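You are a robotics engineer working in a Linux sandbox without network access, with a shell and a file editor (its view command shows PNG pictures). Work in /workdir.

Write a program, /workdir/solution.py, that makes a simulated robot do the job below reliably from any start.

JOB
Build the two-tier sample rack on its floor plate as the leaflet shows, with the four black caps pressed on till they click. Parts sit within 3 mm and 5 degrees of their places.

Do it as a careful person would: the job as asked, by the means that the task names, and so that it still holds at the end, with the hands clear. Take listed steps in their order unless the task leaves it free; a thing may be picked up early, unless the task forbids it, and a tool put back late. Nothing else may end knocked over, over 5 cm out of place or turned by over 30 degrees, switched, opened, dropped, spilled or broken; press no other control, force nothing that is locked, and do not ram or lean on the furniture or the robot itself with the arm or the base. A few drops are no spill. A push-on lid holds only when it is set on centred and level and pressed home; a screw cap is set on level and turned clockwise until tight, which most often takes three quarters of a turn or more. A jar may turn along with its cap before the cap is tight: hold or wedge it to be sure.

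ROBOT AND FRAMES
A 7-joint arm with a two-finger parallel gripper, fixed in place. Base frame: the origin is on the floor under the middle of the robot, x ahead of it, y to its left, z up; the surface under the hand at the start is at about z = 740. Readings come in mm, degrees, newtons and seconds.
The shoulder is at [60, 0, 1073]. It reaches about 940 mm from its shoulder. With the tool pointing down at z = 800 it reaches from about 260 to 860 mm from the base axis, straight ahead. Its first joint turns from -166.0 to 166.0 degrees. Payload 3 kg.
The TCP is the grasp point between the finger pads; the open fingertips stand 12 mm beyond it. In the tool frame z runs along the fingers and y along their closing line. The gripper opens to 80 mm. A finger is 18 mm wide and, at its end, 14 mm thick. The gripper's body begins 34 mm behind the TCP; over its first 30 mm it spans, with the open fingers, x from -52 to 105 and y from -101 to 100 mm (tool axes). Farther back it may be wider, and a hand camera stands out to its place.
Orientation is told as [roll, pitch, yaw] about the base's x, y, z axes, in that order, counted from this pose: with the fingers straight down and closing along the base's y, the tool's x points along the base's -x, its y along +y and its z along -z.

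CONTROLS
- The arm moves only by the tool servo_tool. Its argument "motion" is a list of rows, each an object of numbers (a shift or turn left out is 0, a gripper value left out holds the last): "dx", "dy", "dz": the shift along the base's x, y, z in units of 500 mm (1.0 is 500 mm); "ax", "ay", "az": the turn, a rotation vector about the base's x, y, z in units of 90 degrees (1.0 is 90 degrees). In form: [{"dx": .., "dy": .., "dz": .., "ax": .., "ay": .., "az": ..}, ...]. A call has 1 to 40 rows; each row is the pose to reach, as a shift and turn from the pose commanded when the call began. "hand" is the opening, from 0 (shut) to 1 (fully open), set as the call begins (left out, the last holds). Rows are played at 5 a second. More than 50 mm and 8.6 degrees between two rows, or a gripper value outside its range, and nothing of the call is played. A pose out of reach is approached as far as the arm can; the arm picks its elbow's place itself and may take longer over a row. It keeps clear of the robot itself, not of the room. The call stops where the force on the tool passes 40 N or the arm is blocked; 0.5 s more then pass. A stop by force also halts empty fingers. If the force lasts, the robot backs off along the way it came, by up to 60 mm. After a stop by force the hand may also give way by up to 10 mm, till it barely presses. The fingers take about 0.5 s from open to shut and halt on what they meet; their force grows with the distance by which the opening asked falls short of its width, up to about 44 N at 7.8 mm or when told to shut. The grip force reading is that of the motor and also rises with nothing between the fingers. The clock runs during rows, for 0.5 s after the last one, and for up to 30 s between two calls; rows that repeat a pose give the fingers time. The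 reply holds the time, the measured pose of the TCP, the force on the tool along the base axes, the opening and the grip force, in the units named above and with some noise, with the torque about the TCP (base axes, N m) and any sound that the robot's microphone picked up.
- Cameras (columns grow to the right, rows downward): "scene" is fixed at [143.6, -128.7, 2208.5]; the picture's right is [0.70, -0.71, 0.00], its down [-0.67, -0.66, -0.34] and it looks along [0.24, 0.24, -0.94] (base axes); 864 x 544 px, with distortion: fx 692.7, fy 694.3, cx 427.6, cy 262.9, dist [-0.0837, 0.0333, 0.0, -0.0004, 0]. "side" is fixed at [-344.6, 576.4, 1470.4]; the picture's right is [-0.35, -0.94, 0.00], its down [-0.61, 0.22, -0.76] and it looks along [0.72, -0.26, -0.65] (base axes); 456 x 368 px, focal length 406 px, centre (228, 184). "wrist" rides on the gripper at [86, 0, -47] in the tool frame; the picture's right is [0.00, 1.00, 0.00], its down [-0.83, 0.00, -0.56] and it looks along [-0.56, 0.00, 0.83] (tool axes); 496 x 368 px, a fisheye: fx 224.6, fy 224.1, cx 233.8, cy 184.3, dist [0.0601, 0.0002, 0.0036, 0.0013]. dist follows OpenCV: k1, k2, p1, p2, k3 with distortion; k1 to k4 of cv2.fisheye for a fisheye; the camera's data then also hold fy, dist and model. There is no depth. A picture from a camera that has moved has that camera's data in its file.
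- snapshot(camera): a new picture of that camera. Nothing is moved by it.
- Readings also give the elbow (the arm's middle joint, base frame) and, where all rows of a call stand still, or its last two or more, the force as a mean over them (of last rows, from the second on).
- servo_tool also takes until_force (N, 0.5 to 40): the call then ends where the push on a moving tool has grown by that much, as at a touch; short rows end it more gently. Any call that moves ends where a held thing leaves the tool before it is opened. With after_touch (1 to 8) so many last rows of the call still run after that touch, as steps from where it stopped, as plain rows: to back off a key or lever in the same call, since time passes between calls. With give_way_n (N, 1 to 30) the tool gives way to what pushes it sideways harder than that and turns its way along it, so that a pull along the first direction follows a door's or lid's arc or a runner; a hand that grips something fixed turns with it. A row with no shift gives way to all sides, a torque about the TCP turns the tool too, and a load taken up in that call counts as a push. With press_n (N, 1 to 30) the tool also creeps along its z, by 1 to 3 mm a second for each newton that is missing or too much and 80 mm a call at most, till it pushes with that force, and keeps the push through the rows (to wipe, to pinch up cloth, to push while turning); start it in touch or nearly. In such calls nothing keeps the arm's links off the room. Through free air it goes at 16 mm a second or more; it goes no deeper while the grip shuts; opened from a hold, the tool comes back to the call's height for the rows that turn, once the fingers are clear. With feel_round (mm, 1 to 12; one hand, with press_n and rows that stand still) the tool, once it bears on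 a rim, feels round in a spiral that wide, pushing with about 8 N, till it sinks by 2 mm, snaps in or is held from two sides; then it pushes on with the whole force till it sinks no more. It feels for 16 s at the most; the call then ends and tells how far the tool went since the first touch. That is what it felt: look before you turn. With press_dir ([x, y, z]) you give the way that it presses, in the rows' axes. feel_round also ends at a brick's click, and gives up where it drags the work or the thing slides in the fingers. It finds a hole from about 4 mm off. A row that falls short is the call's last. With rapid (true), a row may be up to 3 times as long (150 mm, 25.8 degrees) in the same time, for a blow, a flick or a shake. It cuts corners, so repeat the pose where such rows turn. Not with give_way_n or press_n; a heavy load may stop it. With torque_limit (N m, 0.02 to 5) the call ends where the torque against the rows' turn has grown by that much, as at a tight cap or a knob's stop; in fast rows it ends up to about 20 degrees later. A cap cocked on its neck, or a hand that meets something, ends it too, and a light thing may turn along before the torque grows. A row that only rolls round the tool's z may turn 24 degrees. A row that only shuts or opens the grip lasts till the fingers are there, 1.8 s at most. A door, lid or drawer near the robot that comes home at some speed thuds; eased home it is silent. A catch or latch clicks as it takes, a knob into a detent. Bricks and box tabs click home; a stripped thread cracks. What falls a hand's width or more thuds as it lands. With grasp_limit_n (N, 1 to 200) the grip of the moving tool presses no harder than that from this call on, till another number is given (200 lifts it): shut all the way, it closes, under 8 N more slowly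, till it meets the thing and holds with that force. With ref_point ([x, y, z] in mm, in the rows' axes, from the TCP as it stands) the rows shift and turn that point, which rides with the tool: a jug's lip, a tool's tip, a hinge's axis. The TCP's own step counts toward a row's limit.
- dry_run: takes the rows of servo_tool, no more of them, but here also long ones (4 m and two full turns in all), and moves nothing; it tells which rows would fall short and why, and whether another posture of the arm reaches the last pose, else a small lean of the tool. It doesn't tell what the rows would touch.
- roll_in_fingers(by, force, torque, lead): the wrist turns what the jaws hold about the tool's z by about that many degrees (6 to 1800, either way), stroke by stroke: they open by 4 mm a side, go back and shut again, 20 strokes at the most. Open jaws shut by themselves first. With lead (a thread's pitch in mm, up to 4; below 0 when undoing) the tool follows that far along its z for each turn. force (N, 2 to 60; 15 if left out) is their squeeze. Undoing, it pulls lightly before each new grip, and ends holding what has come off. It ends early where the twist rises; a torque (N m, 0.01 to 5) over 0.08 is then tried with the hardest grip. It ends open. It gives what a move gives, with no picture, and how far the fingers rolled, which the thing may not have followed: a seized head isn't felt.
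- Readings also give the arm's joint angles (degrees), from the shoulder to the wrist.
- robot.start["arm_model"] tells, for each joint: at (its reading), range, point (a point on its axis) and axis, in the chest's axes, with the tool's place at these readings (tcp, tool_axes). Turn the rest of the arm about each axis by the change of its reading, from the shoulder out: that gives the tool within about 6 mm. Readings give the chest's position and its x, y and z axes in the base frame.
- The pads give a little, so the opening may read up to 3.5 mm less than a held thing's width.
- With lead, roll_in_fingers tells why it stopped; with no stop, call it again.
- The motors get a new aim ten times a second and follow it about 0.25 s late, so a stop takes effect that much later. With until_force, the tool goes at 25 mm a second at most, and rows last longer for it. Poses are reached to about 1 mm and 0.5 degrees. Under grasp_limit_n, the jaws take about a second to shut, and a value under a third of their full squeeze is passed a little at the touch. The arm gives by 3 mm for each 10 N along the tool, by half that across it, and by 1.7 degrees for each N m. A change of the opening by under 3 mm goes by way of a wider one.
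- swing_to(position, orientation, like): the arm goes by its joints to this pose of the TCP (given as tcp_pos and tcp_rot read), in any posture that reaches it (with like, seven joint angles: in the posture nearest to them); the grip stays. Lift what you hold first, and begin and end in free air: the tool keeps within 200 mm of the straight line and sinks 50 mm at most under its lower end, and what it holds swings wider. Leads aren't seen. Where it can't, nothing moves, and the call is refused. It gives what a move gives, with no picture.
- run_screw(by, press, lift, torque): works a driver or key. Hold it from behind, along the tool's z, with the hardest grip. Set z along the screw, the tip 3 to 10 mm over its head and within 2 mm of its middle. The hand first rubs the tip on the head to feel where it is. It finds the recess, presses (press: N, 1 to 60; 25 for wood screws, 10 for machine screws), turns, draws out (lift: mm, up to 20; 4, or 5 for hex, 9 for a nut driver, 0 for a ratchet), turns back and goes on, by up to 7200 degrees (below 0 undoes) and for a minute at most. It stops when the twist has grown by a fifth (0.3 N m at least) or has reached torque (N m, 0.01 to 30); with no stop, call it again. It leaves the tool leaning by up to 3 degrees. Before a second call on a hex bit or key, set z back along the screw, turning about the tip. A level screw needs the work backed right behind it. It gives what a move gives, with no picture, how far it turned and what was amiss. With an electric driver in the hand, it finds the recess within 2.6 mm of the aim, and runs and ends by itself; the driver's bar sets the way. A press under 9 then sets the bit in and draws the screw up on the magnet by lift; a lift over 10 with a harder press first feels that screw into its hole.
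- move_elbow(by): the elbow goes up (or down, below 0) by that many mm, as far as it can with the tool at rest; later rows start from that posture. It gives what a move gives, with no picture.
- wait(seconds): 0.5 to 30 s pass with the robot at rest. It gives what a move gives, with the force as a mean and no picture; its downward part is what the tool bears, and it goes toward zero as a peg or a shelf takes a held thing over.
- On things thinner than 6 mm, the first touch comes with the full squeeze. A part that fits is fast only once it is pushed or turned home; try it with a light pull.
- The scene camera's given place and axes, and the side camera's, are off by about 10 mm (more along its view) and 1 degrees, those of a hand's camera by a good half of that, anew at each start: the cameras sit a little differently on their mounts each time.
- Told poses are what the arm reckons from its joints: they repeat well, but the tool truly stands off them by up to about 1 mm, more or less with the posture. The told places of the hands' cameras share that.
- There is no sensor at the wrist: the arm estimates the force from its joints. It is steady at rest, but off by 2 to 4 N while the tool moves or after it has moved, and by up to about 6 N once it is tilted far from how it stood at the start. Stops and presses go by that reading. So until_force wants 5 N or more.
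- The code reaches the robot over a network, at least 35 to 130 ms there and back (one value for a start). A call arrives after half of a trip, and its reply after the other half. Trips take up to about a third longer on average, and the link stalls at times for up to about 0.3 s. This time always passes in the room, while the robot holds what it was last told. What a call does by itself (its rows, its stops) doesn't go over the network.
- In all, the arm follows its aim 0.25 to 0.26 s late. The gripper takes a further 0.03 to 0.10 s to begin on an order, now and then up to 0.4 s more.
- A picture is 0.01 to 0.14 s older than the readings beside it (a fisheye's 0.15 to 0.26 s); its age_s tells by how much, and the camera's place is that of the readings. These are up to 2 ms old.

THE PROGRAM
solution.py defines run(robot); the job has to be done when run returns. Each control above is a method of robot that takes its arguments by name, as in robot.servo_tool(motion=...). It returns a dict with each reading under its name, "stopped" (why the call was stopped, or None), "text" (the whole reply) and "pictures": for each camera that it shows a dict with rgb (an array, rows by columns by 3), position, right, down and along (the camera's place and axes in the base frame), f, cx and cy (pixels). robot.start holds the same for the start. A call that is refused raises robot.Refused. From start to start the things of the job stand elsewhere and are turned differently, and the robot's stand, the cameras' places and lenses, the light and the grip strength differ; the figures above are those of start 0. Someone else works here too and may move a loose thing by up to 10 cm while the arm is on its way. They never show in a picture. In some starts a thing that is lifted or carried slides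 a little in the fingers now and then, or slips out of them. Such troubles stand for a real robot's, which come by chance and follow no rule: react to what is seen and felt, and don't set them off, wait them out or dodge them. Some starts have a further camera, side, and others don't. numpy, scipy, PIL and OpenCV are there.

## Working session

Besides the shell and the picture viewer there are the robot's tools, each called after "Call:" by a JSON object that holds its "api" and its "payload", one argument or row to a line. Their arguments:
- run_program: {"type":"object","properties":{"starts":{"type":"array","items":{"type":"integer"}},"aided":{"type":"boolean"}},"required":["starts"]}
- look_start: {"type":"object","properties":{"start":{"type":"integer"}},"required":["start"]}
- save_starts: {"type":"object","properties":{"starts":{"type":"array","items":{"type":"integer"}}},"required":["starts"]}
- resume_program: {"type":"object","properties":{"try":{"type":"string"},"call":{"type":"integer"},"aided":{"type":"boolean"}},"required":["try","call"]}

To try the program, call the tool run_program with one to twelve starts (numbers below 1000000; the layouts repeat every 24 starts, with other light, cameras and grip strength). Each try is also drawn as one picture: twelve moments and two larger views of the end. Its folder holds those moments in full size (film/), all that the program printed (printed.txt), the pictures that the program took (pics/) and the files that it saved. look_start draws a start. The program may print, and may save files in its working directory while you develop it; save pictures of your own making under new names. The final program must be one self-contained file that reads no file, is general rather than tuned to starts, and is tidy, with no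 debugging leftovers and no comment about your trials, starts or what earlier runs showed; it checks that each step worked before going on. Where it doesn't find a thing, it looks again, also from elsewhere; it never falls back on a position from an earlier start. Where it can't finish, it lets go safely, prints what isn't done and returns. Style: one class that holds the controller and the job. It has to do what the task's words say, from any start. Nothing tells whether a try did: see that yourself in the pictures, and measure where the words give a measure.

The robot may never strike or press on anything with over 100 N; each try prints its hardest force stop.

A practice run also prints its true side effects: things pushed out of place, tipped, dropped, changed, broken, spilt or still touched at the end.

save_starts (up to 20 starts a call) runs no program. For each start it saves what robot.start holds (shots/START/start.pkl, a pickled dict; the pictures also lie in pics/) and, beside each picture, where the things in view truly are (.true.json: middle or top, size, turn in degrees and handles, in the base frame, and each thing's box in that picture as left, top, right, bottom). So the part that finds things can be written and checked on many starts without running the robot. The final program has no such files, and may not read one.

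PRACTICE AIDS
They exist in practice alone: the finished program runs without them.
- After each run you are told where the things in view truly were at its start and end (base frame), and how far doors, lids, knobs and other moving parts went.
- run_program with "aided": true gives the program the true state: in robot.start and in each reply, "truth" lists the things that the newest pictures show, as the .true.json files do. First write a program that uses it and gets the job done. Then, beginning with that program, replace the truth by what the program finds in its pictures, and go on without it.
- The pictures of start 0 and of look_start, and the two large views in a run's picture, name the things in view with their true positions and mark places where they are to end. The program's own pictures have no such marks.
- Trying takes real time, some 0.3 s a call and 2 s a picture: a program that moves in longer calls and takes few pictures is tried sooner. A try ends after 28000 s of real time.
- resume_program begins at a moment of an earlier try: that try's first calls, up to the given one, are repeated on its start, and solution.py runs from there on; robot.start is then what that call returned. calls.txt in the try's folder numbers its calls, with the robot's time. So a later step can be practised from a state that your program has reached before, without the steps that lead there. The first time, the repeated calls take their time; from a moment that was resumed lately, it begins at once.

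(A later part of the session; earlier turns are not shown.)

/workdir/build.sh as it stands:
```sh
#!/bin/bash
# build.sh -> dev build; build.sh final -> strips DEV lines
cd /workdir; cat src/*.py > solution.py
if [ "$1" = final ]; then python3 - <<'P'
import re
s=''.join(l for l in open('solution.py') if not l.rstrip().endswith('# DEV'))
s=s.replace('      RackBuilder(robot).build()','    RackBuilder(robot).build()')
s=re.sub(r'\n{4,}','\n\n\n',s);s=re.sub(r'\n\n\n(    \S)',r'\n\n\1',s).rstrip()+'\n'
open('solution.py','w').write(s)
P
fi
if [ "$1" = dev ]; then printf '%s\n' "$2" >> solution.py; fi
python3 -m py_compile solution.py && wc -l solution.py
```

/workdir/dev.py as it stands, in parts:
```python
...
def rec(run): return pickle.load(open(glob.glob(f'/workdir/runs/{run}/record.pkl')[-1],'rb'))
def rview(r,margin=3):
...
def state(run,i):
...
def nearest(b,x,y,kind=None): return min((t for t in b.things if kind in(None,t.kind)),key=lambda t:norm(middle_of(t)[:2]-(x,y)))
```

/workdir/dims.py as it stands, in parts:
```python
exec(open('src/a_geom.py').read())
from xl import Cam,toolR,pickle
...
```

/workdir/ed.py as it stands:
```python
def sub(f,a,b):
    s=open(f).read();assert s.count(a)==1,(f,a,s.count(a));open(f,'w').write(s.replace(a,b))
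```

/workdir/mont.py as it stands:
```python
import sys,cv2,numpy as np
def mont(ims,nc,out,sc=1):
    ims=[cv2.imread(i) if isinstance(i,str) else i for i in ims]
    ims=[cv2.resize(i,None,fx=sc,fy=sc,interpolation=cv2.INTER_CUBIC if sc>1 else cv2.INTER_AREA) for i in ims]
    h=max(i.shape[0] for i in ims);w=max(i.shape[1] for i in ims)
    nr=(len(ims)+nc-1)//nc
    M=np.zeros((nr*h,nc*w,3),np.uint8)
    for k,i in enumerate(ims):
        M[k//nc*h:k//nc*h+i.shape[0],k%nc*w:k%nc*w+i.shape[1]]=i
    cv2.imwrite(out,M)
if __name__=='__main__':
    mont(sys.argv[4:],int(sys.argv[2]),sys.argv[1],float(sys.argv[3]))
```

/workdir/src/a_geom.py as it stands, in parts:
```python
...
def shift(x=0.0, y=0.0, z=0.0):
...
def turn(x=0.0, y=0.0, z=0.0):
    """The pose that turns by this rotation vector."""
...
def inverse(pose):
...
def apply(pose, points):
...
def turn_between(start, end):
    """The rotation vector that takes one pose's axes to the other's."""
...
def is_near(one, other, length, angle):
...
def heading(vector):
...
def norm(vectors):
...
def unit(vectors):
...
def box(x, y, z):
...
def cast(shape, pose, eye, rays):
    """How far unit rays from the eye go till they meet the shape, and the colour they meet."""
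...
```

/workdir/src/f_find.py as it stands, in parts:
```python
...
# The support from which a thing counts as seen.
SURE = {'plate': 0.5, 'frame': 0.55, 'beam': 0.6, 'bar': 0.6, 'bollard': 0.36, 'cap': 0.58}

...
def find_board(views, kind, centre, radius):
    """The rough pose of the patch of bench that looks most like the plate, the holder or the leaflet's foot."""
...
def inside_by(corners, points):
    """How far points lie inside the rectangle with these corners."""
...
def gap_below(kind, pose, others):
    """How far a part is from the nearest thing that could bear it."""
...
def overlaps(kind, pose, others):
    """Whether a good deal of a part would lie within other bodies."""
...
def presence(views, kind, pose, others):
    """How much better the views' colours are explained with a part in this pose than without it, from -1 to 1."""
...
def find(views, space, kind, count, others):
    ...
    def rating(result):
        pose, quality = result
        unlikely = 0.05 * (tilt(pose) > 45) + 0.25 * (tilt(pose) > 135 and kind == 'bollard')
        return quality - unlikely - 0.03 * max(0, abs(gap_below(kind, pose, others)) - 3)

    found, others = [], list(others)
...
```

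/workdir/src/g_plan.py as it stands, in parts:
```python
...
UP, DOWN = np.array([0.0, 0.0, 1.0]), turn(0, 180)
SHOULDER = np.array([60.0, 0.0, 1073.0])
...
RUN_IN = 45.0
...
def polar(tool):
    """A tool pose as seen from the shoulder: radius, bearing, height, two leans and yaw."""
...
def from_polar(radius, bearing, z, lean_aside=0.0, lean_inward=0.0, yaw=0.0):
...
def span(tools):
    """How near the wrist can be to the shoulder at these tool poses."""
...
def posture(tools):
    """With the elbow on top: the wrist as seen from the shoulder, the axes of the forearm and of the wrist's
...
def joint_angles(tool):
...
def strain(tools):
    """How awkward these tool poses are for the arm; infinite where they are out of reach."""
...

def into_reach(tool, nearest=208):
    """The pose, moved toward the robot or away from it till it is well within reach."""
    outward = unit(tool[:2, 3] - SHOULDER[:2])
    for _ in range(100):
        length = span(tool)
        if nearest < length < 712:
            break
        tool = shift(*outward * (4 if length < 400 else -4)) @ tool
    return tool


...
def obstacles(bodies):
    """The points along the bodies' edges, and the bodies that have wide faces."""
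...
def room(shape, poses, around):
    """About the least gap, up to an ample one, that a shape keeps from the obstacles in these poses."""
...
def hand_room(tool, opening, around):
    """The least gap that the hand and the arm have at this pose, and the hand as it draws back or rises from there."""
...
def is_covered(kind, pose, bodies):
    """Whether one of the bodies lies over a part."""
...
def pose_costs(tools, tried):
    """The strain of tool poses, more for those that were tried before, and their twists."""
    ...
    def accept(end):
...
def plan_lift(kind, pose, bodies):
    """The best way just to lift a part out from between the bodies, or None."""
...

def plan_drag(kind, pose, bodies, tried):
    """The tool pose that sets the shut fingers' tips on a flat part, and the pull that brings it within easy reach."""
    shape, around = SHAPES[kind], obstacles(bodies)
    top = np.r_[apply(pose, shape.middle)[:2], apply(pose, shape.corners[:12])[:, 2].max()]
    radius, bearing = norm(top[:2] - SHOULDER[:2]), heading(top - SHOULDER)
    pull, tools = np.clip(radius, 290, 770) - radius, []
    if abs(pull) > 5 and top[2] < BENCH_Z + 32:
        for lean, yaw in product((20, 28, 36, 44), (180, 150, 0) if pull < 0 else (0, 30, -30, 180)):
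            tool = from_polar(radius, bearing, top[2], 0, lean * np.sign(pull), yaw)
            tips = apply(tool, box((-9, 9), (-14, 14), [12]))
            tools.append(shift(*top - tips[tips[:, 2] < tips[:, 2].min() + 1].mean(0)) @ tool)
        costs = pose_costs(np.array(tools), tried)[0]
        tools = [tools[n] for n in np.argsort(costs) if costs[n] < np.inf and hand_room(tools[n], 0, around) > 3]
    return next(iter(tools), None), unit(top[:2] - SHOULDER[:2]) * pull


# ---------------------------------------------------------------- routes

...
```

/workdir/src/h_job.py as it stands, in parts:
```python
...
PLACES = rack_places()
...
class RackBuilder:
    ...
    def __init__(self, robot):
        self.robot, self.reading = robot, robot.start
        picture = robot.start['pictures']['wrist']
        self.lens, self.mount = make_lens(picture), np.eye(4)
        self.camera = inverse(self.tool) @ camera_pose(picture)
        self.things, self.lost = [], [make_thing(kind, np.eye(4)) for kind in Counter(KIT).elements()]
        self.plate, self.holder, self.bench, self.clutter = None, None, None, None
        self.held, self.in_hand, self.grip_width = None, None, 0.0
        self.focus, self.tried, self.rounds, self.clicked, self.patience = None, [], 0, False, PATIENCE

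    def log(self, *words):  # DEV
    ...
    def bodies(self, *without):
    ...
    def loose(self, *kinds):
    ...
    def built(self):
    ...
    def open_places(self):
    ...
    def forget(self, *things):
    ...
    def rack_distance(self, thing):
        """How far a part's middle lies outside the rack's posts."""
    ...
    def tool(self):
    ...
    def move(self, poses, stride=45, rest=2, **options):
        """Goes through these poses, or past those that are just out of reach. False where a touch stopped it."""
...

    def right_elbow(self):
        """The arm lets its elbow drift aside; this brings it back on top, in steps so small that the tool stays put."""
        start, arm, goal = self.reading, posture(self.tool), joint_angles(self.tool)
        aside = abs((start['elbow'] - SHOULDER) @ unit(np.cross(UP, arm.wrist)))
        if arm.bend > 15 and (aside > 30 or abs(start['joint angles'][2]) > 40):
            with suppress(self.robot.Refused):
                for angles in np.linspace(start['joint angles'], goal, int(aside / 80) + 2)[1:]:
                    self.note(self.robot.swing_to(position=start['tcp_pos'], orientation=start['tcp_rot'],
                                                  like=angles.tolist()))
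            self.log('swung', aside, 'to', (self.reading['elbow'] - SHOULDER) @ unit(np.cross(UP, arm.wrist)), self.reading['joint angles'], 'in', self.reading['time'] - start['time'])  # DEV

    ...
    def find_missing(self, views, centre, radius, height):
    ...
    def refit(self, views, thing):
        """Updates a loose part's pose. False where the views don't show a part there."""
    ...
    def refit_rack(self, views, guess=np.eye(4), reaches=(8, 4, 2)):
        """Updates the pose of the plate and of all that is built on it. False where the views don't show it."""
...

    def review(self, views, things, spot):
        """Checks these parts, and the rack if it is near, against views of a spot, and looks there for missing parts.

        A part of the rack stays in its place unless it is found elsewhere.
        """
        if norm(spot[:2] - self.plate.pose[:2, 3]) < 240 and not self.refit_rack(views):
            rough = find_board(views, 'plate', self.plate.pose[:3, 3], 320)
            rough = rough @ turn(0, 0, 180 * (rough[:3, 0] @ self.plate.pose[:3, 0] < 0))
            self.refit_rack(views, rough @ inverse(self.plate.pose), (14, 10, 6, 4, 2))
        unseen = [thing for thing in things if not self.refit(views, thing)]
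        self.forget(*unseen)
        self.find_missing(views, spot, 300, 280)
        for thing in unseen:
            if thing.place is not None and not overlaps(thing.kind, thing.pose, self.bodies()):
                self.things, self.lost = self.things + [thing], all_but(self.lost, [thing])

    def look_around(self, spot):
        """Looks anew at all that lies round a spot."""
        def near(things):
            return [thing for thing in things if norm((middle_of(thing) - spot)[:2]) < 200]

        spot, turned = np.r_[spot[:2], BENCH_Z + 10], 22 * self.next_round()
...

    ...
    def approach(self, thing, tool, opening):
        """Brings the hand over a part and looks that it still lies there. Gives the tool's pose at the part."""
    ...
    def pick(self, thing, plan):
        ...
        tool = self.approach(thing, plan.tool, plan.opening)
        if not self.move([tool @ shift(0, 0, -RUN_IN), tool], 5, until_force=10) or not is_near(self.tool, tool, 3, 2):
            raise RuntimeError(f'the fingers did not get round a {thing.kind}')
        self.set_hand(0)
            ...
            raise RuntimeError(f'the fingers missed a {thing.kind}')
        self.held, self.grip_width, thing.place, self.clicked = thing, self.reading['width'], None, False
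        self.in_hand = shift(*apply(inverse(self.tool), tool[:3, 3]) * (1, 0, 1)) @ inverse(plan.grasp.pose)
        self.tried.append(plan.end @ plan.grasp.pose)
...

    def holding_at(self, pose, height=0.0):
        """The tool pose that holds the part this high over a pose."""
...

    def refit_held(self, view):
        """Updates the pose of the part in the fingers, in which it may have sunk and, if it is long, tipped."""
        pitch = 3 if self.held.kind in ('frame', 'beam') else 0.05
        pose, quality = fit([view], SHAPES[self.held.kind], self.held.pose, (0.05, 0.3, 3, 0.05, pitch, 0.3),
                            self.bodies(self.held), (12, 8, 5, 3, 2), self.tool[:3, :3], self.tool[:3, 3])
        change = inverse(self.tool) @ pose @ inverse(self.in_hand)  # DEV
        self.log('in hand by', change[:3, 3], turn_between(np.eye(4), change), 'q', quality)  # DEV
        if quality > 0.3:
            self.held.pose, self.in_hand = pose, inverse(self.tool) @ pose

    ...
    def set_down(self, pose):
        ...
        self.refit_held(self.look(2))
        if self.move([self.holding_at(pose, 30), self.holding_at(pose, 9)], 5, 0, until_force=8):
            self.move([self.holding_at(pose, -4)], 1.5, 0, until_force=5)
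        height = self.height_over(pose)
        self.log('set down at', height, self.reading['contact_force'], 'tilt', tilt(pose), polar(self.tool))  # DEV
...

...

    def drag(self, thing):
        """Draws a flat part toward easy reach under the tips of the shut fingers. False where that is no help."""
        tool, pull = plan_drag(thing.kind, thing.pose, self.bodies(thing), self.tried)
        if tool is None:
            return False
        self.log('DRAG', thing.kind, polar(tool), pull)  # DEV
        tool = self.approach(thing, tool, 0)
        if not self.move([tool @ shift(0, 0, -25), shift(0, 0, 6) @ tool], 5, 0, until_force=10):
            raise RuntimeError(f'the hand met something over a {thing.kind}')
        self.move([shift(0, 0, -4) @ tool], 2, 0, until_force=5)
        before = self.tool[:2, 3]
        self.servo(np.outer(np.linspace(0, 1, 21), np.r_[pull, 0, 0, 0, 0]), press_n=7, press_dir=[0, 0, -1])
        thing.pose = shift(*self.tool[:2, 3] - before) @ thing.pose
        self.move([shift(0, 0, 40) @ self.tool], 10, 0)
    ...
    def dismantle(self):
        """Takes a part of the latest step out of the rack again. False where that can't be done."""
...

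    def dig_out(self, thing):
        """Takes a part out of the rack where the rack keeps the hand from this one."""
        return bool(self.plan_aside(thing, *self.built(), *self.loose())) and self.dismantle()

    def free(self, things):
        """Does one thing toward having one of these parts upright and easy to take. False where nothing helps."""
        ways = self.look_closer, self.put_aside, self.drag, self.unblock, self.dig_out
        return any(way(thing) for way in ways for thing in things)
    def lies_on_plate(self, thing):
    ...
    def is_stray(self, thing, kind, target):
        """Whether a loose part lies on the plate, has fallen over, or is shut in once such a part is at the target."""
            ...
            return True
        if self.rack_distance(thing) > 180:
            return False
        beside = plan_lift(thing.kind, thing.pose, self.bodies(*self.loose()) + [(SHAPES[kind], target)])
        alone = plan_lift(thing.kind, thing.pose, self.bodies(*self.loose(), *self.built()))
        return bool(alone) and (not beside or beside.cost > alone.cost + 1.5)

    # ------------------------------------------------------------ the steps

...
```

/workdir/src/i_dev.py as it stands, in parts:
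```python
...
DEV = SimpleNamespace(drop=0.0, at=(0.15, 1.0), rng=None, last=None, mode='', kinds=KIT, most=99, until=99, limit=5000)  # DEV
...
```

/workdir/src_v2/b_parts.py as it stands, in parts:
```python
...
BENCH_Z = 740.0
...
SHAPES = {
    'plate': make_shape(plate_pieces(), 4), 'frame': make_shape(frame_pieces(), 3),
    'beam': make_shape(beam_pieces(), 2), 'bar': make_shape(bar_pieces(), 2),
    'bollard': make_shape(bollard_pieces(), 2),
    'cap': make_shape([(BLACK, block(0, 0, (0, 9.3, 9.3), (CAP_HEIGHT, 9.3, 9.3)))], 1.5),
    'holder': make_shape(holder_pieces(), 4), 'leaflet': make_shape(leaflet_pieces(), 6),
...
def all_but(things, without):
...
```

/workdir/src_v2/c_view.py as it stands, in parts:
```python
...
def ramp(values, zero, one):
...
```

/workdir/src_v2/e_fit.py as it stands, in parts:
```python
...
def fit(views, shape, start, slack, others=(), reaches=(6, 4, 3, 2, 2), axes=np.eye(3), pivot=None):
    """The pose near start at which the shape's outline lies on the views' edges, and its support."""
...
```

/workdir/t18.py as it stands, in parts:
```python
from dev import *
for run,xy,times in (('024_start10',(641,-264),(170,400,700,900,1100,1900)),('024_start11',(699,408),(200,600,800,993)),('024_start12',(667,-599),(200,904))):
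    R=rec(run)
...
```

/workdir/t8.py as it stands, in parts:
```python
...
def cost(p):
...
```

View /workdir/v/a.png

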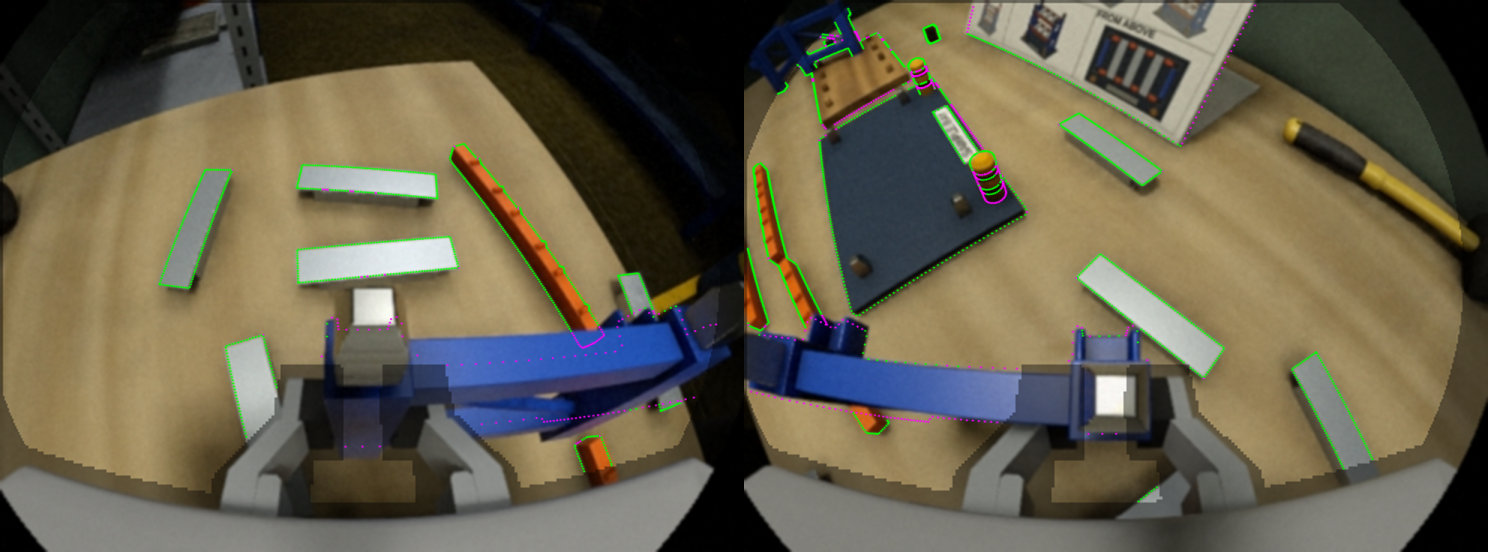

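```bash
cd /workdir && cat > t20.py <<'E'
from dev import *
for run,i in (('024_start11',35),('024_start11',54)):
    r=rec(run)[i];v=rview(r,2);n=r['held'].index(True);k,p,_=r['things'][n];O=v.B[:n]+v.B[n+1:];T=r['tool']
    for sl in ((0.05,0.3,3,0.05,3,0.3),(2,0.3,2,0.05,3,0.3),(2,1,2,1,3,1)):
        out=[]
        for a in range(-20,21,5):
            q0=T@turn(0,a)@inverse(T)@p
            pose,q=fit([v],SHAPES[k],q0,sl,O,(16,12,8,5,3,2),T[:3,:3],T[:3,3]);c=inverse(T)@pose@inverse(p)@T
            out.append((round(q,2),a,c[:3,3].round(1).tolist(),turn_between(np.eye(4),c).round(1).tolist(),round(presence([v],k,pose,O),2)))
        print(i,sl,*sorted(out,reverse=True)[:3],sep='\n   ')
E
python3 t20.py | sed 's/np.float..//g'
```

```text
35
   (0.05, 0.3, 3, 0.05, 3, 0.3)
   ((0.4), -20, [-0.0, 0.3, -0.0], [0.0, -8.2, 0.2], (0.69))
   ((0.39), -5, [-0.0, 0.3, 0.1], [0.0, -8.1, 0.2], (0.69))
   ((0.38), -10, [-0.0, 0.3, 0.0], [0.0, -8.1, 0.2], (0.69))
35
   (2, 0.3, 2, 0.05, 3, 0.3)
   ((0.7), -15, [-5.4, -0.0, 2.8], [0.0, -11.0, -0.1], (0.7))
   ((0.7), -20, [-5.4, -0.0, 2.8], [-0.0, -11.0, -0.1], (0.7))
   ((0.69), -5, [-5.3, -0.0, 2.8], [0.0, -11.0, -0.1], (0.7))
35
   (2, 1, 2, 1, 3, 1)
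   ((0.71), -20, [-4.1, -0.2, 1.4], [0.7, -11.0, 0.2], (0.7))
   ((0.69), -5, [-3.9, -0.3, 1.3], [0.7, -10.9, 0.3], (0.7))
   ((0.68), -10, [-4.0, -0.3, 1.3], [0.7, -10.9, 0.3], (0.7))
54
   (0.05, 0.3, 3, 0.05, 3, 0.3)
   ((0.54), 5, [0.0, 0.3, 1.9], [-0.0, 3.9, 0.3], (0.8))
   ((0.54), -10, [0.0, 0.4, 1.7], [0.0, 3.3, 0.5], (0.79))
   ((0.53), 10, [0.0, 0.3, 2.1], [-0.0, 4.2, 0.3], (0.8))
54
   (2, 0.3, 2, 0.05, 3, 0.3)
   ((0.71), 0, [-1.6, 0.2, 2.3], [-0.0, 2.7, 0.8], (0.79))
   ((0.7), -5, [-1.6, 0.2, 2.4], [0.0, 2.7, 0.9], (0.79))
   ((0.69), 5, [-1.4, 0.2, 2.2], [-0.1, 2.9, 0.8], (0.79))
54
   (2, 1, 2, 1, 3, 1)
   ((0.85), 10, [-0.7, 0.2, 0.6], [-1.1, 2.5, 0.6], (0.81))
   ((0.84), -20, [-1.2, 0.1, 0.6], [-1.0, 2.2, 1.0], (0.8))
   ((0.83), 0, [-1.0, 0.1, 0.6], [-1.0, 2.4, 0.8], (0.8))
```

```bash
cd /workdir && cat > t20.py <<'E'
from dev import *
for run in sys.argv[1:]:
  R=rec(run);cnt=Counter()
  for i,r in enumerate(R[:150]):
    if True not in r['held']: continue
    n=r['held'].index(True);k,p,_=r['things'][n]
    if k not in('frame','beam'): continue
    v=rview(r,2);O=v.B[:n]+v.B[n+1:];T=r['tool'];cnt[k]+=1
    def f(sl,a):
        pose,q=fit([v],SHAPES[k],T@turn(0,a)@inverse(T)@p,sl,O,(16,12,8,5,3,2),T[:3,:3],T[:3,3]);c=inverse(T)@pose@inverse(p)@T
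        return float(round(q,2)),c[:3,3].round(1).tolist(),turn_between(np.eye(4),c).round(1).tolist()
    a=f((0.05,0.3,3,0.05,3,0.3),0);b=max(f((2,1,2,1,3,1),x) for x in(-10,0,10))
    if b[0]>a[0]+.12 or a[0]<.4: print(run[4:],i,k,a,b)
  print(run,dict(cnt))
E
python3 t20.py 024_start{2,9,10,11,12,23} 016_start{4,5,7} | sed 's/, /,/g' | head -60
```

```text
start2 131 frame (0.39,[0.0,0.2,1.3],[0.0,2.3,0.1]) (0.58,[1.5,0.2,-1.2],[-0.1,-0.5,0.1])
start2 134 frame (0.22,[0.0,0.2,1.8],[0.0,1.4,0.3]) (0.23,[1.1,0.2,-2.0],[0.5,-4.2,-0.1])
024_start2 {'frame': 8,'beam': 7}
start9 58 frame (0.45,[0.0,0.3,0.5],[-0.0,1.2,0.2]) (0.59,[0.9,0.5,-0.2],[-0.1,-0.6,0.1])
024_start9 {'frame': 6,'beam': 4}
start10 58 beam (0.7,[0.0,0.7,-0.2],[-0.0,1.6,0.1]) (0.84,[0.5,0.8,-0.5],[-0.1,1.3,0.0])
start10 59 beam (0.79,[0.0,-0.3,-0.2],[0.0,-1.5,-0.2]) (0.93,[0.6,-0.2,-1.2],[-0.1,-2.9,-0.3])
start10 60 beam (0.63,[0.0,-0.0,0.4],[-0.0,-0.7,0.1]) (0.91,[0.8,0.0,-0.5],[-0.2,-1.7,-0.0])
024_start10 {'frame': 5,'beam': 7}
start11 35 frame (0.24,[0.0,-0.1,-4.2],[-0.0,-4.9,-0.1]) (0.68,[-4.0,-0.3,1.3],[0.7,-10.9,0.3])
start11 54 frame (0.53,[0.0,0.3,1.9],[-0.0,3.7,0.4]) (0.85,[-0.7,0.2,0.6],[-1.1,2.5,0.6])
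start11 65 frame (0.72,[0.0,-0.1,-0.4],[0.0,0.3,-0.0]) (0.85,[1.1,-0.2,-2.0],[0.1,-0.2,0.0])
024_start11 {'frame': 9,'beam': 6}
start12 60 beam (0.7,[0.0,-0.1,1.5],[-0.0,-0.9,0.1]) (0.85,[0.0,-0.1,-0.3],[-0.0,-2.3,0.1])
024_start12 {'frame': 7,'beam': 8}
start23 67 frame (0.51,[0.0,0.2,2.5],[-0.0,2.0,0.1]) (0.67,[1.2,0.5,-0.6],[0.2,0.1,0.1])
start23 68 frame (0.52,[0.0,0.1,0.0],[-0.0,0.4,-0.0]) (0.74,[1.2,0.2,-2.5],[0.2,-2.2,-0.1])
024_start23 {'frame': 6,'beam': 5}
start4 17 frame (0.65,[0.0,-0.1,-0.2],[-0.0,-0.0,0.3]) (0.87,[1.1,-0.2,-1.0],[-0.1,0.1,0.2])
start4 25 frame (0.52,[0.0,0.3,-2.2],[0.0,0.2,0.1]) (0.69,[1.7,0.5,0.5],[-0.0,0.1,-0.0])
016_start4 {'frame': 8,'beam': 4}
016_start5 {'frame': 7,'beam': 4}
start7 38 frame (0.56,[0.0,0.1,1.2],[-0.0,0.9,-0.1]) (0.75,[1.2,0.1,-0.7],[0.0,0.2,0.0])
016_start7 {'frame': 7,'beam': 4}
```

```bash
cd /workdir && cat > /tmp/e3.py <<'E'
from ed import sub
g,h,f,a='src/g_plan.py','src/h_job.py','src/f_find.py','src/a_geom.py'
def between(path,start,end,new):
    s=open(path).read();i=s.index(start);j=s.index(end,i);open(path,'w').write(s[:i]+new+s[j:])
between(h,'    def refit_held(self, view):','        change = inverse(self.tool)','''    def refit_held(self, view):
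        """Updates the pose of the part in the fingers, in which it may have sunk and, if it is long, tipped."""
        slack, pitches = (0.05, 0.3, 3, 0.05, 0.05, 0.3), [0]
        if self.held.kind in ('frame', 'beam'):
            slack, pitches = ((0.05, 0.3, 3, 0.05, 3, 0.3), [0]) if self.grasp.exact else ((2, 1, 2, 1, 3, 1), [0, -12, 12])
        fits = [fit([view], SHAPES[self.held.kind], self.tool @ turn(0, pitch) @ self.in_hand, slack,
                    self.bodies(self.held), (12, 12, 8, 5, 3, 2), self.tool[:3, :3], self.tool[:3, 3]) for pitch in pitches]
        pose, quality = max(fits, key=lambda result: result[1])
''')
sub(h,"self.held, self.in_hand, self.grip_width = None, None, 0.0","self.held, self.grasp, self.in_hand, self.grip_width = None, None, None, 0.0")
sub(h,"        self.held, self.grip_width, thing.place, self.clicked = thing, self.reading['width'], None, False\n","        self.held, self.grasp, self.grip_width = thing, plan.grasp, self.reading['width']\n        thing.place, self.clicked = None, False\n")
sub(h,'''        if self.move([self.holding_at(pose, 30), self.holding_at(pose, 9)], 5, 0, until_force=8):
            self.move([self.holding_at(pose, -4)], 1.5, 0, until_force=5)
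''','''        self.move([self.holding_at(pose, 30), self.holding_at(pose, 9)], 5, 0, until_force=8)
        self.move([self.holding_at(pose, -4)], 1.5, 0, until_force=6)
''')
between(h,'    def review(self, views, things, spot):','    def look_around','''    def review(self, views, things, spot):
        """Checks these parts, and the rack if it is near, against views of a spot, and looks there for missing parts.

        A part of the rack counts as there while its colour is. Only a bar can be shifted short of falling out.
        """
        if norm(spot[:2] - self.plate.pose[:2, 3]) < 240 and not self.refit_rack(views):
            rough = find_board(views, 'plate', self.plate.pose[:3, 3], 320)
            rough = rough @ turn(0, 0, 180 * (rough[:3, 0] @ self.plate.pose[:3, 0] < 0))
            self.refit_rack(views, rough @ inverse(self.plate.pose), (14, 10, 6, 4, 2))
        there = [thing for thing in things
                 if thing.place is not None and presence(views, thing.kind, thing.pose, self.bodies(thing)) > -0.1]
        fast = [thing for thing in there if thing.kind != 'bar' or is_covered('bar', thing.pose, self.bodies(thing))]
        unseen = [thing for thing in all_but(things, fast) if not self.refit(views, thing)]
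        self.forget(*unseen)
        self.find_missing(views, spot, 300, 280)
        for thing in all_but(there, self.things):
            if not overlaps(thing.kind, thing.pose, self.bodies()):
                self.things, self.lost = self.things + [thing], all_but(self.lost, [thing])

''')
sub(f,'''        return quality - unlikely - 0.03 * max(0, abs(gap_below(kind, pose, others)) - 3)
''','''        unlikely += 0.03 * max(0, abs(gap_below(kind, pose, others)) - 3)
        return quality - unlikely - 0.5 * ramp(presence(views, kind, pose, others), 0.35, 0)
''')
sub(f,"SURE = {'plate': 0.5,","SURE = {'plate': 0.43,")
# near the base
sub(g,"def into_reach(tool, nearest=208):","def into_reach(tool, nearest=220):")
between(h,'    def right_elbow(self):','            with suppress(self.robot.Refused):','''    def right_elbow(self):
        """The arm lets its elbow drift aside; this brings it back on top, in steps so small that the tool stays put.

        Close to the robot, it is set a little to that side on which the forearm keeps clear of the shoulder.
        """
        start, arm, cramped = self.reading, posture(self.tool), span(self.tool) < 235
        goal = joint_angles(self.tool) + cramped * np.array([-22, 0, 26, 0, 15, 0, -10])
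        aside = abs((start['elbow'] - SHOULDER) @ unit(np.cross(UP, arm.wrist)))
        if arm.bend > 15 and (aside > 30 or abs(start['joint angles'][2] - goal[2]) > (15 if cramped else 40)):
''')
sub(h,'''        if not self.move([tool @ shift(0, 0, -RUN_IN), tool], 5, until_force=10) or not is_near(self.tool, tool, 3, 2):
''','''        way = [into_reach(tool @ shift(0, 0, -RUN_IN), 178, 717), tool @ shift(0, 0, -25), tool]
        if not self.move(way, 5, until_force=10) or not is_near(self.tool, tool, 3, 2):
''')
sub(g,"def into_reach(tool, nearest=220):","def into_reach(tool, nearest=220, farthest=712):")
sub(g,"        if nearest < length < 712:","        if nearest < length < farthest:")
E
PYTHONPATH=. python3 /tmp/e3.py && cat >> ed.py <<'E'
def between(path,start,end,new):
    s=open(path).read();i=s.index(start);j=s.index(end,i);open(path,'w').write(s[:i]+new+s[j:])
E
./build.sh
```

```text
1945 solution.py
```

```bash
cd /workdir && cat > /tmp/e4.py <<'E'
from ed import *
g,h,f,a='src/g_plan.py','src/h_job.py','src/f_find.py','src/a_geom.py'
between(g,'def plan_drag(','# ---------------------------------------------------------------- routes','''def fingertips_on(point):
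    """Tool poses, leaning and facing every way, that set the tips of the shut fingers on a point."""
    tools = []
    for aside, inward, yaw in product((0, -20, 20), (0, -20, 20, -30, 30, -42), range(0, 360, 30)):
        tool = from_polar(0, heading(point - SHOULDER), 0, aside, inward, yaw)
        tips = apply(tool, box((-9, 9), (-14, 14), [12]))
        if abs(tool[2, 1]) < 0.2:
            tools.append(shift(*point - tips[tips[:, 2] < tips[:, 2].min() + 1].mean(0)) @ tool)
    return np.array(tools)


def plan_drag(kind, pose, bodies, tried, accept):
    """A way to draw a flat part under the fingertips to where it can be lifted, or None: the tool's pose and the pull."""
    shape, around, plans = SHAPES[kind], obstacles(bodies), []
    middle = apply(pose, shape.middle)
    top = middle + UP * (200 - cast(shape, pose, middle + 200 * UP, -UP[None])[0].clip(0, 200))
    if kind == 'frame' or top[2] > BENCH_Z + 40:
        return None
    tools = fingertips_on(top)
    costs = pose_costs(tools, tried)
    tools = [tools[n] for n in np.argsort(costs) if costs[n] < np.inf and hand_room(tools[n], 0, around) > 3]
    for length in (25, 50, 80, 120, 170):
        for way in range(0, 360, 30):
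            pull = turn(0, 0, way)[:3, 0] * length
            path = [shift(*pull * share + 3 * UP) @ pose for share in np.linspace(0, 1, length // 10)[1:]]
            if accept(path[-1]) and room(shape, path, around) > 1.5:
                tool = next((tool for tool in tools if strain(shift(*pull) @ tool) < np.inf
                             and hand_room(shift(*pull) @ tool, 0, around) > 3), None)
                lift = tool is not None and plan_lift(kind, shift(*pull) @ pose, bodies)
                if lift:
                    plans.append(SimpleNamespace(tool=tool, pull=pull, cost=lift.cost + strain(tool) + length / 50))
        if any(plan.cost < strain(tools[0]) + length / 30 for plan in plans):
            break
    return min(plans, key=lambda plan: plan.cost, default=None)


''')
between(h,'    def drag(self, thing):','        if not self.move([tool @ shift(0, 0, -25), shift(0, 0, 6) @ tool]','''    def drag(self, thing):
        """Draws a flat part to where it can be taken, under the tips of the shut fingers. False where that is no help."""
        def is_free(pose):
            points = apply(pose, SHAPES[thing.kind].points[::4])
            return inside_by(self.bench, points).min() > 30 and norm(points[:, None] - self.clutter).min(initial=99) > 20

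        bodies = self.bodies(thing)
        plan = not is_covered(thing.kind, thing.pose, bodies) and plan_drag(thing.kind, thing.pose, bodies, self.tried, is_free)
        if not plan:
            return False
        self.log('DRAG', thing.kind, polar(plan.tool), plan.pull)  # DEV
        tool = self.approach(thing, plan.tool, 0)
''')
sub(h,"np.r_[pull, 0, 0, 0, 0]), press_n=7","np.r_[plan.pull, 0, 0, 0]), press_n=7")
sub(h,"np.outer(np.linspace(0, 1, 21),","np.outer(np.linspace(0, 1, 31),")
sub(h,"ways = self.look_closer, self.put_aside, self.drag, self.unblock, self.dig_out","ways = self.look_closer, self.put_aside, self.unblock, self.drag, self.dig_out")
between(h,'    def dig_out(self, thing):','    def free(self','''    def dig_out(self, thing):
        """Takes a part out of the rack where the rack keeps the hand from this one."""
        beside, alone = (plan_lift(thing.kind, thing.pose, self.bodies(*self.loose(), *gone)) for gone in ([], self.built()))
        return bool(not beside and (alone or self.lies_on_plate(thing)) and self.dismantle())

''')
between(h,"        if self.rack_distance(thing) > 180:","    # ------------------------------------------------------------ the steps",'''        beside = plan_lift(thing.kind, thing.pose, self.bodies(*self.loose()) + [(SHAPES[kind], target)])
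        alone = plan_lift(thing.kind, thing.pose, self.bodies(*self.loose(), *self.built()))
        return not (beside and alone) or beside.cost > alone.cost + 1.5

''')
E
PYTHONPATH=. python3 /tmp/e4.py; cat > t18.py <<'E'
from dev import *
for run,xy,times in (('024_start10',(641,-264),(170,1100)),('024_start11',(699,408),(200,993)),('024_start11',(871,158),(993,)),('024_start12',(667,-599),(200,904))):
    R=rec(run)
    for tt in times:
        i=min(range(len(R)),key=lambda i:abs(R[i]['time']-tt));b=state(run,i);t=nearest(b,*xy,'bar');t0=time.time()
        p=plan_drag('bar',t.pose,b.bodies(t),[],lambda p:True);t1=time.time()
        k,pl=PLACES[b.open_places()[0]];S=[(o.kind,o.pose[:2,3].round()) for o in b.loose() if b.is_stray(o,k,b.plate.pose@pl)]
        print(run,i,len(b.built()),p and (polar(p.tool).round(),p.pull.round(),p.cost.round(1)),'t %.1f %.1f'%(t1-t0,time.time()-t1),S)
E
python3 t18.py
```

```text
Traceback (most recent call last):
  File "/workdir/t18.py", line 6, in <module>
    p=plan_drag('bar',t.pose,b.bodies(t),[],lambda p:True);t1=time.time()
  File "/workdir/src/g_plan.py", line 294, in plan_drag
    tools = [tools[n] for n in np.argsort(costs) if costs[n] < np.inf and hand_room(tools[n], 0, around) > 3]
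                                                    ~~~~~^^^
TypeError: only integer scalar arrays can be converted to a scalar index
```

```bash
cd /workdir && python3 - <<'E'
from ed import *
sub('src/g_plan.py',"    costs = pose_costs(tools, tried)\n","    costs = pose_costs(tools, tried)[0]\n")
E
python3 t18.py | sed 's/array//g; s/np.float64//g; s/  */ /g'
```

```text
024_start10 23 2 (([639., -24., 768., 0., -0., 0.]), ([ -60., -104., 0.]), (2.6)) t 27.5 12.1 [('bar', ([ 603., -595.])), ('bar', ([ 642., -264.]))]
024_start10 107 14 (([643., -25., 772., -20., 20., 31.]), ([ -0., -120., 0.]), (5.4)) t 12.6 2.9 [('bar', ([ 642., -264.]))]
024_start11 28 0 (([759., 33., 768., -0., -0., 0.]), ([-22., -13., 0.]), (0.7)) t 7.1 3.2 [('bar', ([700., 408.])), ('bar', ([861., 154.]))]
024_start11 109 13 None t 0.3 2.8 [('bar', ([700., 408.])), ('bar', ([861., 153.])), ('bar', ([473., 401.]))]
024_start11 109 13 (([825., 11., 772., -0., -20., 149.]), ([-25., 0., 0.]), (1.9)) t 0.8 2.8 [('bar', ([700., 408.])), ('bar', ([861., 153.])), ('bar', ([473., 401.]))]
024_start12 27 1 (([856., -45., 770., -0., -20., 0.]), ([-40., 69., 0.]), (2.9)) t 1.2 0.9 [('bollard', ([ 642., -103.]))]
024_start12 105 14 (([848., -44., 772., 20., -20., 29.]), ([-69., 40., 0.]), (3.1)) t 15.5 0.7 [('bar', ([ 560., -270.])), ('bar', ([ 666., -598.]))]
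```

```bash
cd /workdir && sed -i 's/(0, -20, 20, -30, 30, -42)/(0, -20, 20, -30, 30, -42, -52)/' src/g_plan.py && ./build.sh && rm -rf src_v3 && cp -r src src_v3
```

```text
1969 solution.py
```

Call:
{"api": "run_program", "payload": {
  "starts": [10,12,15,18,20,23],
  "aided": true
}}

```text
start 10: the program ran to its end; ended at 1253 s after 576 calls; force stops 0; side effects: none; picture: runs/027_start10/film.png
truly, at the start (base frame, mm): rack floor plate middle [493.0, -195.0, 756.0], turned -92.0 degrees; end frame middle [442.0, 83.0, 808.0], turned -93.0 degrees; end frame middle [625.0, 113.0, 800.0], turned 18.0 degrees; rack beam middle [332.0, -52.0, 751.0], turned -84.0 degrees; rack beam middle [380.0, -278.0, 751.0], turned -91.0 degrees; deck bar middle [641.0, -264.0, 748.0], turned -13.0 degrees; deck bar middle [603.0, -594.0, 748.0], turned -52.0 degrees; deck bar middle [429.0, -517.0, 748.0], turned -95.0 degrees; end frame middle [447.0, 317.0, 800.0], turned 106.0 degrees; end frame middle [479.0, 197.0, 815.0], turned -113.0 degrees; rack beam middle [276.0, 20.0, 751.0], turned -96.0 degrees; rack beam middle [264.0, -282.0, 751.0], turned -83.0 degrees; deck bar middle [398.0, -442.0, 748.0], turned -91.0 degrees; deck bar middle [455.0, -651.0, 748.0], turned 165.0 degrees; deck bar middle [467.0, -395.0, 748.0], turned 95.0 degrees; guard bollard middle [255.0, 239.0, 763.0], turned 9.0 degrees
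truly, at the end (base frame, mm): rack floor plate middle [493.0, -195.0, 756.0], turned -92.0 degrees; end frame middle [500.0, -299.0, 811.0], turned 88.0 degrees; end frame middle [507.0, -92.0, 811.0], turned -92.0 degrees; rack beam middle [553.0, -198.0, 830.0], turned -92.0 degrees; rack beam middle [454.0, -194.0, 930.0], turned -92.0 degrees; deck bar middle [506.0, -138.0, 831.0], turned 89.0 degrees; deck bar middle [502.0, -254.0, 931.0], turned -92.0 degrees; deck bar middle [502.0, -253.0, 831.0], turned -92.0 degrees; end frame middle [501.0, -299.0, 911.0], turned 88.0 degrees; end frame middle [507.0, -93.0, 911.0], turned -92.0 degrees; rack beam middle [554.0, -197.0, 930.0], turned -92.0 degrees; rack beam middle [454.0, -195.0, 830.0], turned -92.0 degrees; deck bar middle [504.0, -195.0, 831.0], turned -92.0 degrees; deck bar middle [505.0, -138.0, 931.0], turned -91.0 degrees; deck bar middle [505.0, -196.0, 931.0], turned 88.0 degrees; guard bollard middle [427.0, -83.0, 774.0], turned -50.0 degrees
Setback: a pose was out of reach.
Setback: a pose was out of reach.
The rack is built.

start 12: the program ran to its end; ended at 3746 s after 1586 calls; force stops 0; side effects: none; picture: runs/027_start12/film.png
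truly, at the start (base frame, mm): rack floor plate middle [570.0, -212.0, 756.0], turned 89.0 degrees; end frame middle [610.0, 15.0, 808.0], turned 86.0 degrees; end frame middle [680.0, 166.0, 800.0], turned 11.0 degrees; rack beam middle [411.0, -108.0, 751.0], turned -102.0 degrees; rack beam middle [435.0, -345.0, 751.0], turned -102.0 degrees; deck bar middle [611.0, -397.0, 748.0], turned -85.0 degrees; deck bar middle [665.0, -598.0, 748.0], turned -10.0 degrees; deck bar middle [551.0, -596.0, 748.0], turned -123.0 degrees; end frame middle [550.0, 111.0, 815.0], turned -104.0 degrees; end frame middle [554.0, 191.0, 815.0], turned 78.0 degrees; rack beam middle [332.0, -23.0, 751.0], turned -77.0 degrees; rack beam middle [310.0, -247.0, 751.0], turned -86.0 degrees; deck bar middle [545.0, -476.0, 748.0], turned -68.0 degrees; deck bar middle [403.0, -481.0, 748.0], turned -96.0 degrees; deck bar middle [464.0, -757.0, 748.0], turned 17.0 degrees; guard bollard middle [436.0, 178.0, 763.0], turned 159.0 degrees
truly, at the end (base frame, mm): rack floor plate middle [570.0, -212.0, 756.0], turned 89.0 degrees; end frame middle [558.0, -315.0, 811.0], turned 89.0 degrees; end frame middle [562.0, -108.0, 811.0], turned -91.0 degrees; rack beam middle [611.0, -212.0, 930.0], turned -91.0 degrees; rack beam middle [511.0, -211.0, 830.0], turned -91.0 degrees; deck bar middle [562.0, -154.0, 831.0], turned -91.0 degrees; deck bar middle [601.0, 36.0, 768.0], turned 108.0 degrees; deck bar middle [561.0, -212.0, 931.0], turned -91.0 degrees; end frame middle [559.0, -315.0, 911.0], turned 89.0 degrees; end frame middle [562.0, -108.0, 911.0], turned -91.0 degrees; rack beam middle [511.0, -211.0, 930.0], turned -91.0 degrees; rack beam middle [610.0, -212.0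, 830.0], turned -91.0 degrees; deck bar middle [560.0, -211.0, 831.0], turned -91.0 degrees; deck bar middle [560.0, -269.0, 831.0], turned -91.0 degrees; deck bar middle [559.0, -269.0, 931.0], turned 89.0 degrees; guard bollard middle [641.0, -104.0, 774.0], turned 137.0 degrees
Setback: a beam slipped out of the fingers.
Setback: a bar slipped out of the fingers.
Setback: a bar is not where it was.
Setback: a bar is not where it was.
Setback: a bar is not where it was.
Setback: a bar is not where it was.
Setback: no further bar is to be found.
Setback: no further bar is to be found.
Not done: 1 x bar, 4 x cap

start 15: the program ran to its end; ended at 978 s after 502 calls; force stops 0; side effects: none; picture: runs/027_start15/film.png
truly, at the start (base frame, mm): rack floor plate middle [537.0, -109.0, 756.0], turned -95.0 degrees; end frame middle [430.0, 297.0, 800.0], turned -89.0 degrees; end frame middle [493.0, 162.0, 808.0], turned -139.0 degrees; rack beam middle [693.0, -34.0, 751.0], turned 81.0 degrees; rack beam middle [396.0, -256.0, 751.0], turned -100.0 degrees; deck bar middle [683.0, -327.0, 748.0], turned 27.0 degrees; deck bar middle [679.0, -501.0, 748.0], turned -53.0 degrees; deck bar middle [418.0, -539.0, 748.0], turned 35.0 degrees; end frame middle [669.0, 319.0, 800.0], turned 9.0 degrees; end frame middle [557.0, 402.0, 800.0], turned 132.0 degrees; rack beam middle [346.0, -7.0, 751.0], turned 89.0 degrees; rack beam middle [308.0, -268.0, 751.0], turned 73.0 degrees; deck bar middle [505.0, -345.0, 748.0], turned -167.0 degrees; deck bar middle [552.0, -496.0, 748.0], turned 99.0 degrees; deck bar middle [655.0, -616.0, 748.0], turned 143.0 degrees; guard bollard middle [413.0, 69.0, 763.0], turned -130.0 degrees
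truly, at the end (base frame, mm): rack floor plate middle [537.0, -109.0, 756.0], turned -95.0 degrees; end frame middle [538.0, -213.0, 811.0], turned 85.0 degrees; end frame middle [556.0, -7.0, 811.0], turned -95.0 degrees; rack beam middle [499.0, -106.0, 930.0], turned 85.0 degrees; rack beam middle [597.0, -114.0, 830.0], turned -95.0 degrees; deck bar middle [554.0, -53.0, 831.0], turned 85.0 degrees; deck bar middle [543.0, -167.0, 931.0], turned -95.0 degrees; deck bar middle [544.0, -167.0, 831.0], turned 85.0 degrees; end frame middle [557.0, -7.0, 911.0], turned -94.0 degrees; end frame middle [539.0, -213.0, 911.0], turned 85.0 degrees; rack beam middle [498.0, -106.0, 830.0], turned 85.0 degrees; rack beam middle [598.0, -114.0, 930.0], turned 85.0 degrees; deck bar middle [549.0, -110.0, 831.0], turned -95.0 degrees; deck bar middle [549.0, -110.0, 931.0], turned 85.0 degrees; deck bar middle [554.0, -53.0, 931.0], turned -94.0 degrees; guard bollard middle [477.0, 6.0, 774.0], turned -138.0 degrees
The rack is built.

start 18: the program ran to its end; ended at 1465 s after 736 calls; force stops 0; side effects: none; picture: runs/027_start18/film.png
truly, at the start (base frame, mm): rack floor plate middle [587.0, 278.0, 756.0], turned -47.0 degrees; end frame middle [420.0, 429.0, 815.0], turned -48.0 degrees; end frame middle [378.0, 475.0, 815.0], turned -48.0 degrees; rack beam middle [395.0, 232.0, 751.0], turned -58.0 degrees; rack beam middle [531.0, 29.0, 751.0], turned -54.0 degrees; deck bar middle [734.0, 76.0, 748.0], turned -41.0 degrees; deck bar middle [748.0, -155.0, 748.0], turned -16.0 degrees; deck bar middle [922.0, 7.0, 748.0], turned 28.0 degrees; end frame middle [218.0, 538.0, 808.0], turned 57.0 degrees; end frame middle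 [311.0, 621.0, 808.0], turned -36.0 degrees; rack beam middle [334.0, 180.0, 751.0], turned 133.0 degrees; rack beam middle [571.0, -72.0, 751.0], turned -45.0 degrees; deck bar middle [760.0, 10.0, 748.0], turned -58.0 degrees; deck bar middle [831.0, -74.0, 748.0], turned -127.0 degrees; deck bar middle [881.0, -218.0, 748.0], turned -80.0 degrees; guard bollard middle [260.0, 288.0, 763.0], turned -158.0 degrees
truly, at the end (base frame, mm): rack floor plate middle [587.0, 278.0, 756.0], turned -47.0 degrees; end frame middle [523.0, 360.0, 811.0], turned -47.0 degrees; end frame middle [665.0, 210.0, 811.0], turned 133.0 degrees; rack beam middle [631.0, 320.0, 830.0], turned -47.0 degrees; rack beam middle [630.0, 320.0, 930.0], turned -46.0 degrees; deck bar middle [595.0, 285.0, 931.0], turned -46.0 degrees; deck bar middle [595.0, 286.0, 831.0], turned -47.0 degrees; deck bar middle [555.0, 326.0, 931.0], turned 134.0 degrees; end frame middle [665.0, 210.0, 911.0], turned 133.0 degrees; end frame middle [523.0, 360.0, 911.0], turned -47.0 degrees; rack beam middle [559.0, 250.0, 830.0], turned 133.0 degrees; rack beam middle [558.0, 250.0, 930.0], turned -46.0 degrees; deck bar middle [635.0, 244.0, 831.0], turned -46.0 degrees; deck bar middle [555.0, 328.0, 831.0], turned -47.0 degrees; deck bar middle [635.0, 243.0, 931.0], turned -46.0 degrees; guard bollard middle [461.0, 310.0, 774.0], turned -166.0 degrees
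Setback: a bollard slipped out of the fingers.
Setback: a beam slipped out of the fingers.
Setback: the fingers did not get round a beam.
Setback: a beam slipped out of the fingers.
Setback: a beam is not seen in its place.
Setback: a bar slipped out of the fingers.
The rack is built.

start 20: the program ran to its end; ended at 972 s after 492 calls; force stops 0; side effects: none; picture: runs/027_start20/film.png
truly, at the start (base frame, mm): rack floor plate middle [529.0, -82.0, 756.0], turned -91.0 degrees; end frame middle [521.0, 106.0, 815.0], turned -87.0 degrees; end frame middle [347.0, 231.0, 800.0], turned 77.0 degrees; rack beam middle [352.0, -5.0, 751.0], turned -95.0 degrees; rack beam middle [310.0, -199.0, 751.0], turned -89.0 degrees; deck bar middle [502.0, -269.0, 748.0], turned 82.0 degrees; deck bar middle [561.0, -338.0, 748.0], turned -100.0 degrees; deck bar middle [318.0, -377.0, 748.0], turned 162.0 degrees; end frame middle [320.0, 315.0, 800.0], turned 92.0 degrees; end frame middle [568.0, 382.0, 808.0], turned -10.0 degrees; rack beam middle [280.0, 39.0, 751.0], turned 78.0 degrees; rack beam middle [252.0, -241.0, 751.0], turned -85.0 degrees; deck bar middle [392.0, -445.0, 748.0], turned -13.0 degrees; deck bar middle [584.0, -522.0, 748.0], turned 109.0 degrees; deck bar middle [300.0, -545.0, 748.0], turned -29.0 degrees; guard bollard middle [519.0, 388.0, 763.0], turned -83.0 degrees
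truly, at the end (base frame, mm): rack floor plate middle [529.0, -82.0, 756.0], turned -91.0 degrees; end frame middle [541.0, 22.0, 811.0], turned -91.0 degrees; end frame middle [538.0, -186.0, 811.0], turned 89.0 degrees; rack beam middle [490.0, -82.0, 830.0], turned -91.0 degrees; rack beam middle [589.0, -84.0, 830.0], turned -91.0 degrees; deck bar middle [542.0, -25.0, 831.0], turned 89.0 degrees; deck bar middle [541.0, -82.0, 831.0], turned -91.0 degrees; deck bar middle [539.0, -139.0, 931.0], turned -91.0 degrees; end frame middle [538.0, -185.0, 911.0], turned 89.0 degrees; end frame middle [542.0, 21.0, 911.0], turned -91.0 degrees; rack beam middle [490.0, -80.0, 930.0], turned 89.0 degrees; rack beam middle [590.0, -82.0, 930.0], turned -91.0 degrees; deck bar middle [540.0, -82.0, 931.0], turned 89.0 degrees; deck bar middle [539.0, -140.0, 831.0], turned 89.0 degrees; deck bar middle [540.0, -24.0, 931.0], turned 89.0 degrees; guard bollard middle [458.0, -191.0, 774.0], turned 141.0 degrees
Setback: a bar slipped out of the fingers.
Setback: a bar slipped out of the fingers.
The rack is built.

start 23: the program ran to its end; ended at 968 s after 490 calls; force stops 0; side effects: none; picture: runs/027_start23/film.png
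truly, at the start (base frame, mm): rack floor plate middle [490.0, -100.0, 756.0], turned -90.0 degrees; end frame middle [503.0, 99.0, 808.0], turned 56.0 degrees; end frame middle [521.0, 179.0, 815.0], turned -91.0 degrees; rack beam middle [298.0, -73.0, 751.0], turned -95.0 degrees; rack beam middle [386.0, -209.0, 751.0], turned 90.0 degrees; deck bar middle [540.0, -293.0, 748.0], turned -99.0 degrees; deck bar middle [649.0, -267.0, 748.0], turned -179.0 degrees; deck bar middle [622.0, -397.0, 748.0], turned 11.0 degrees; end frame middle [491.0, 383.0, 800.0], turned -78.0 degrees; end frame middle [523.0, 303.0, 815.0], turned -91.0 degrees; rack beam middle [253.0, -21.0, 751.0], turned -92.0 degrees; rack beam middle [318.0, -304.0, 751.0], turned 100.0 degrees; deck bar middle [468.0, -529.0, 748.0], turned -10.0 degrees; deck bar middle [393.0, -420.0, 748.0], turned -6.0 degrees; deck bar middle [359.0, -546.0, 748.0], turned 65.0 degrees; guard bollard middle [373.0, 444.0, 763.0], turned 102.0 degrees
truly, at the end (base frame, mm): rack floor plate middle [490.0, -100.0, 756.0], turned -90.0 degrees; end frame middle [500.0, -203.0, 811.0], turned 90.0 degrees; end frame middle [501.0, 3.0, 811.0], turned -90.0 degrees; rack beam middle [451.0, -100.0, 830.0], turned -90.0 degrees; rack beam middle [551.0, -100.0, 930.0], turned 90.0 degrees; deck bar middle [502.0, -158.0, 931.0], turned 90.0 degrees; deck bar middle [501.0, -100.0, 831.0], turned -90.0 degrees; deck bar middle [501.0, -42.0, 831.0], turned 90.0 degrees; end frame middle [501.0, -204.0, 911.0], turned 90.0 degrees; end frame middle [501.0, 2.0, 911.0], turned -90.0 degrees; rack beam middle [451.0, -101.0, 930.0], turned 90.0 degrees; rack beam middle [551.0, -100.0, 830.0], turned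 90.0 degrees; deck bar middle [501.0, -43.0, 931.0], turned 90.0 degrees; deck bar middle [501.0, -158.0, 831.0], turned 90.0 degrees; deck bar middle [501.0, -101.0, 931.0], turned 90.0 degrees; guard bollard middle [420.0, -210.0, 774.0], turned 10.0 degrees
Setback: the fingers missed a bar.
The rack is built.
```

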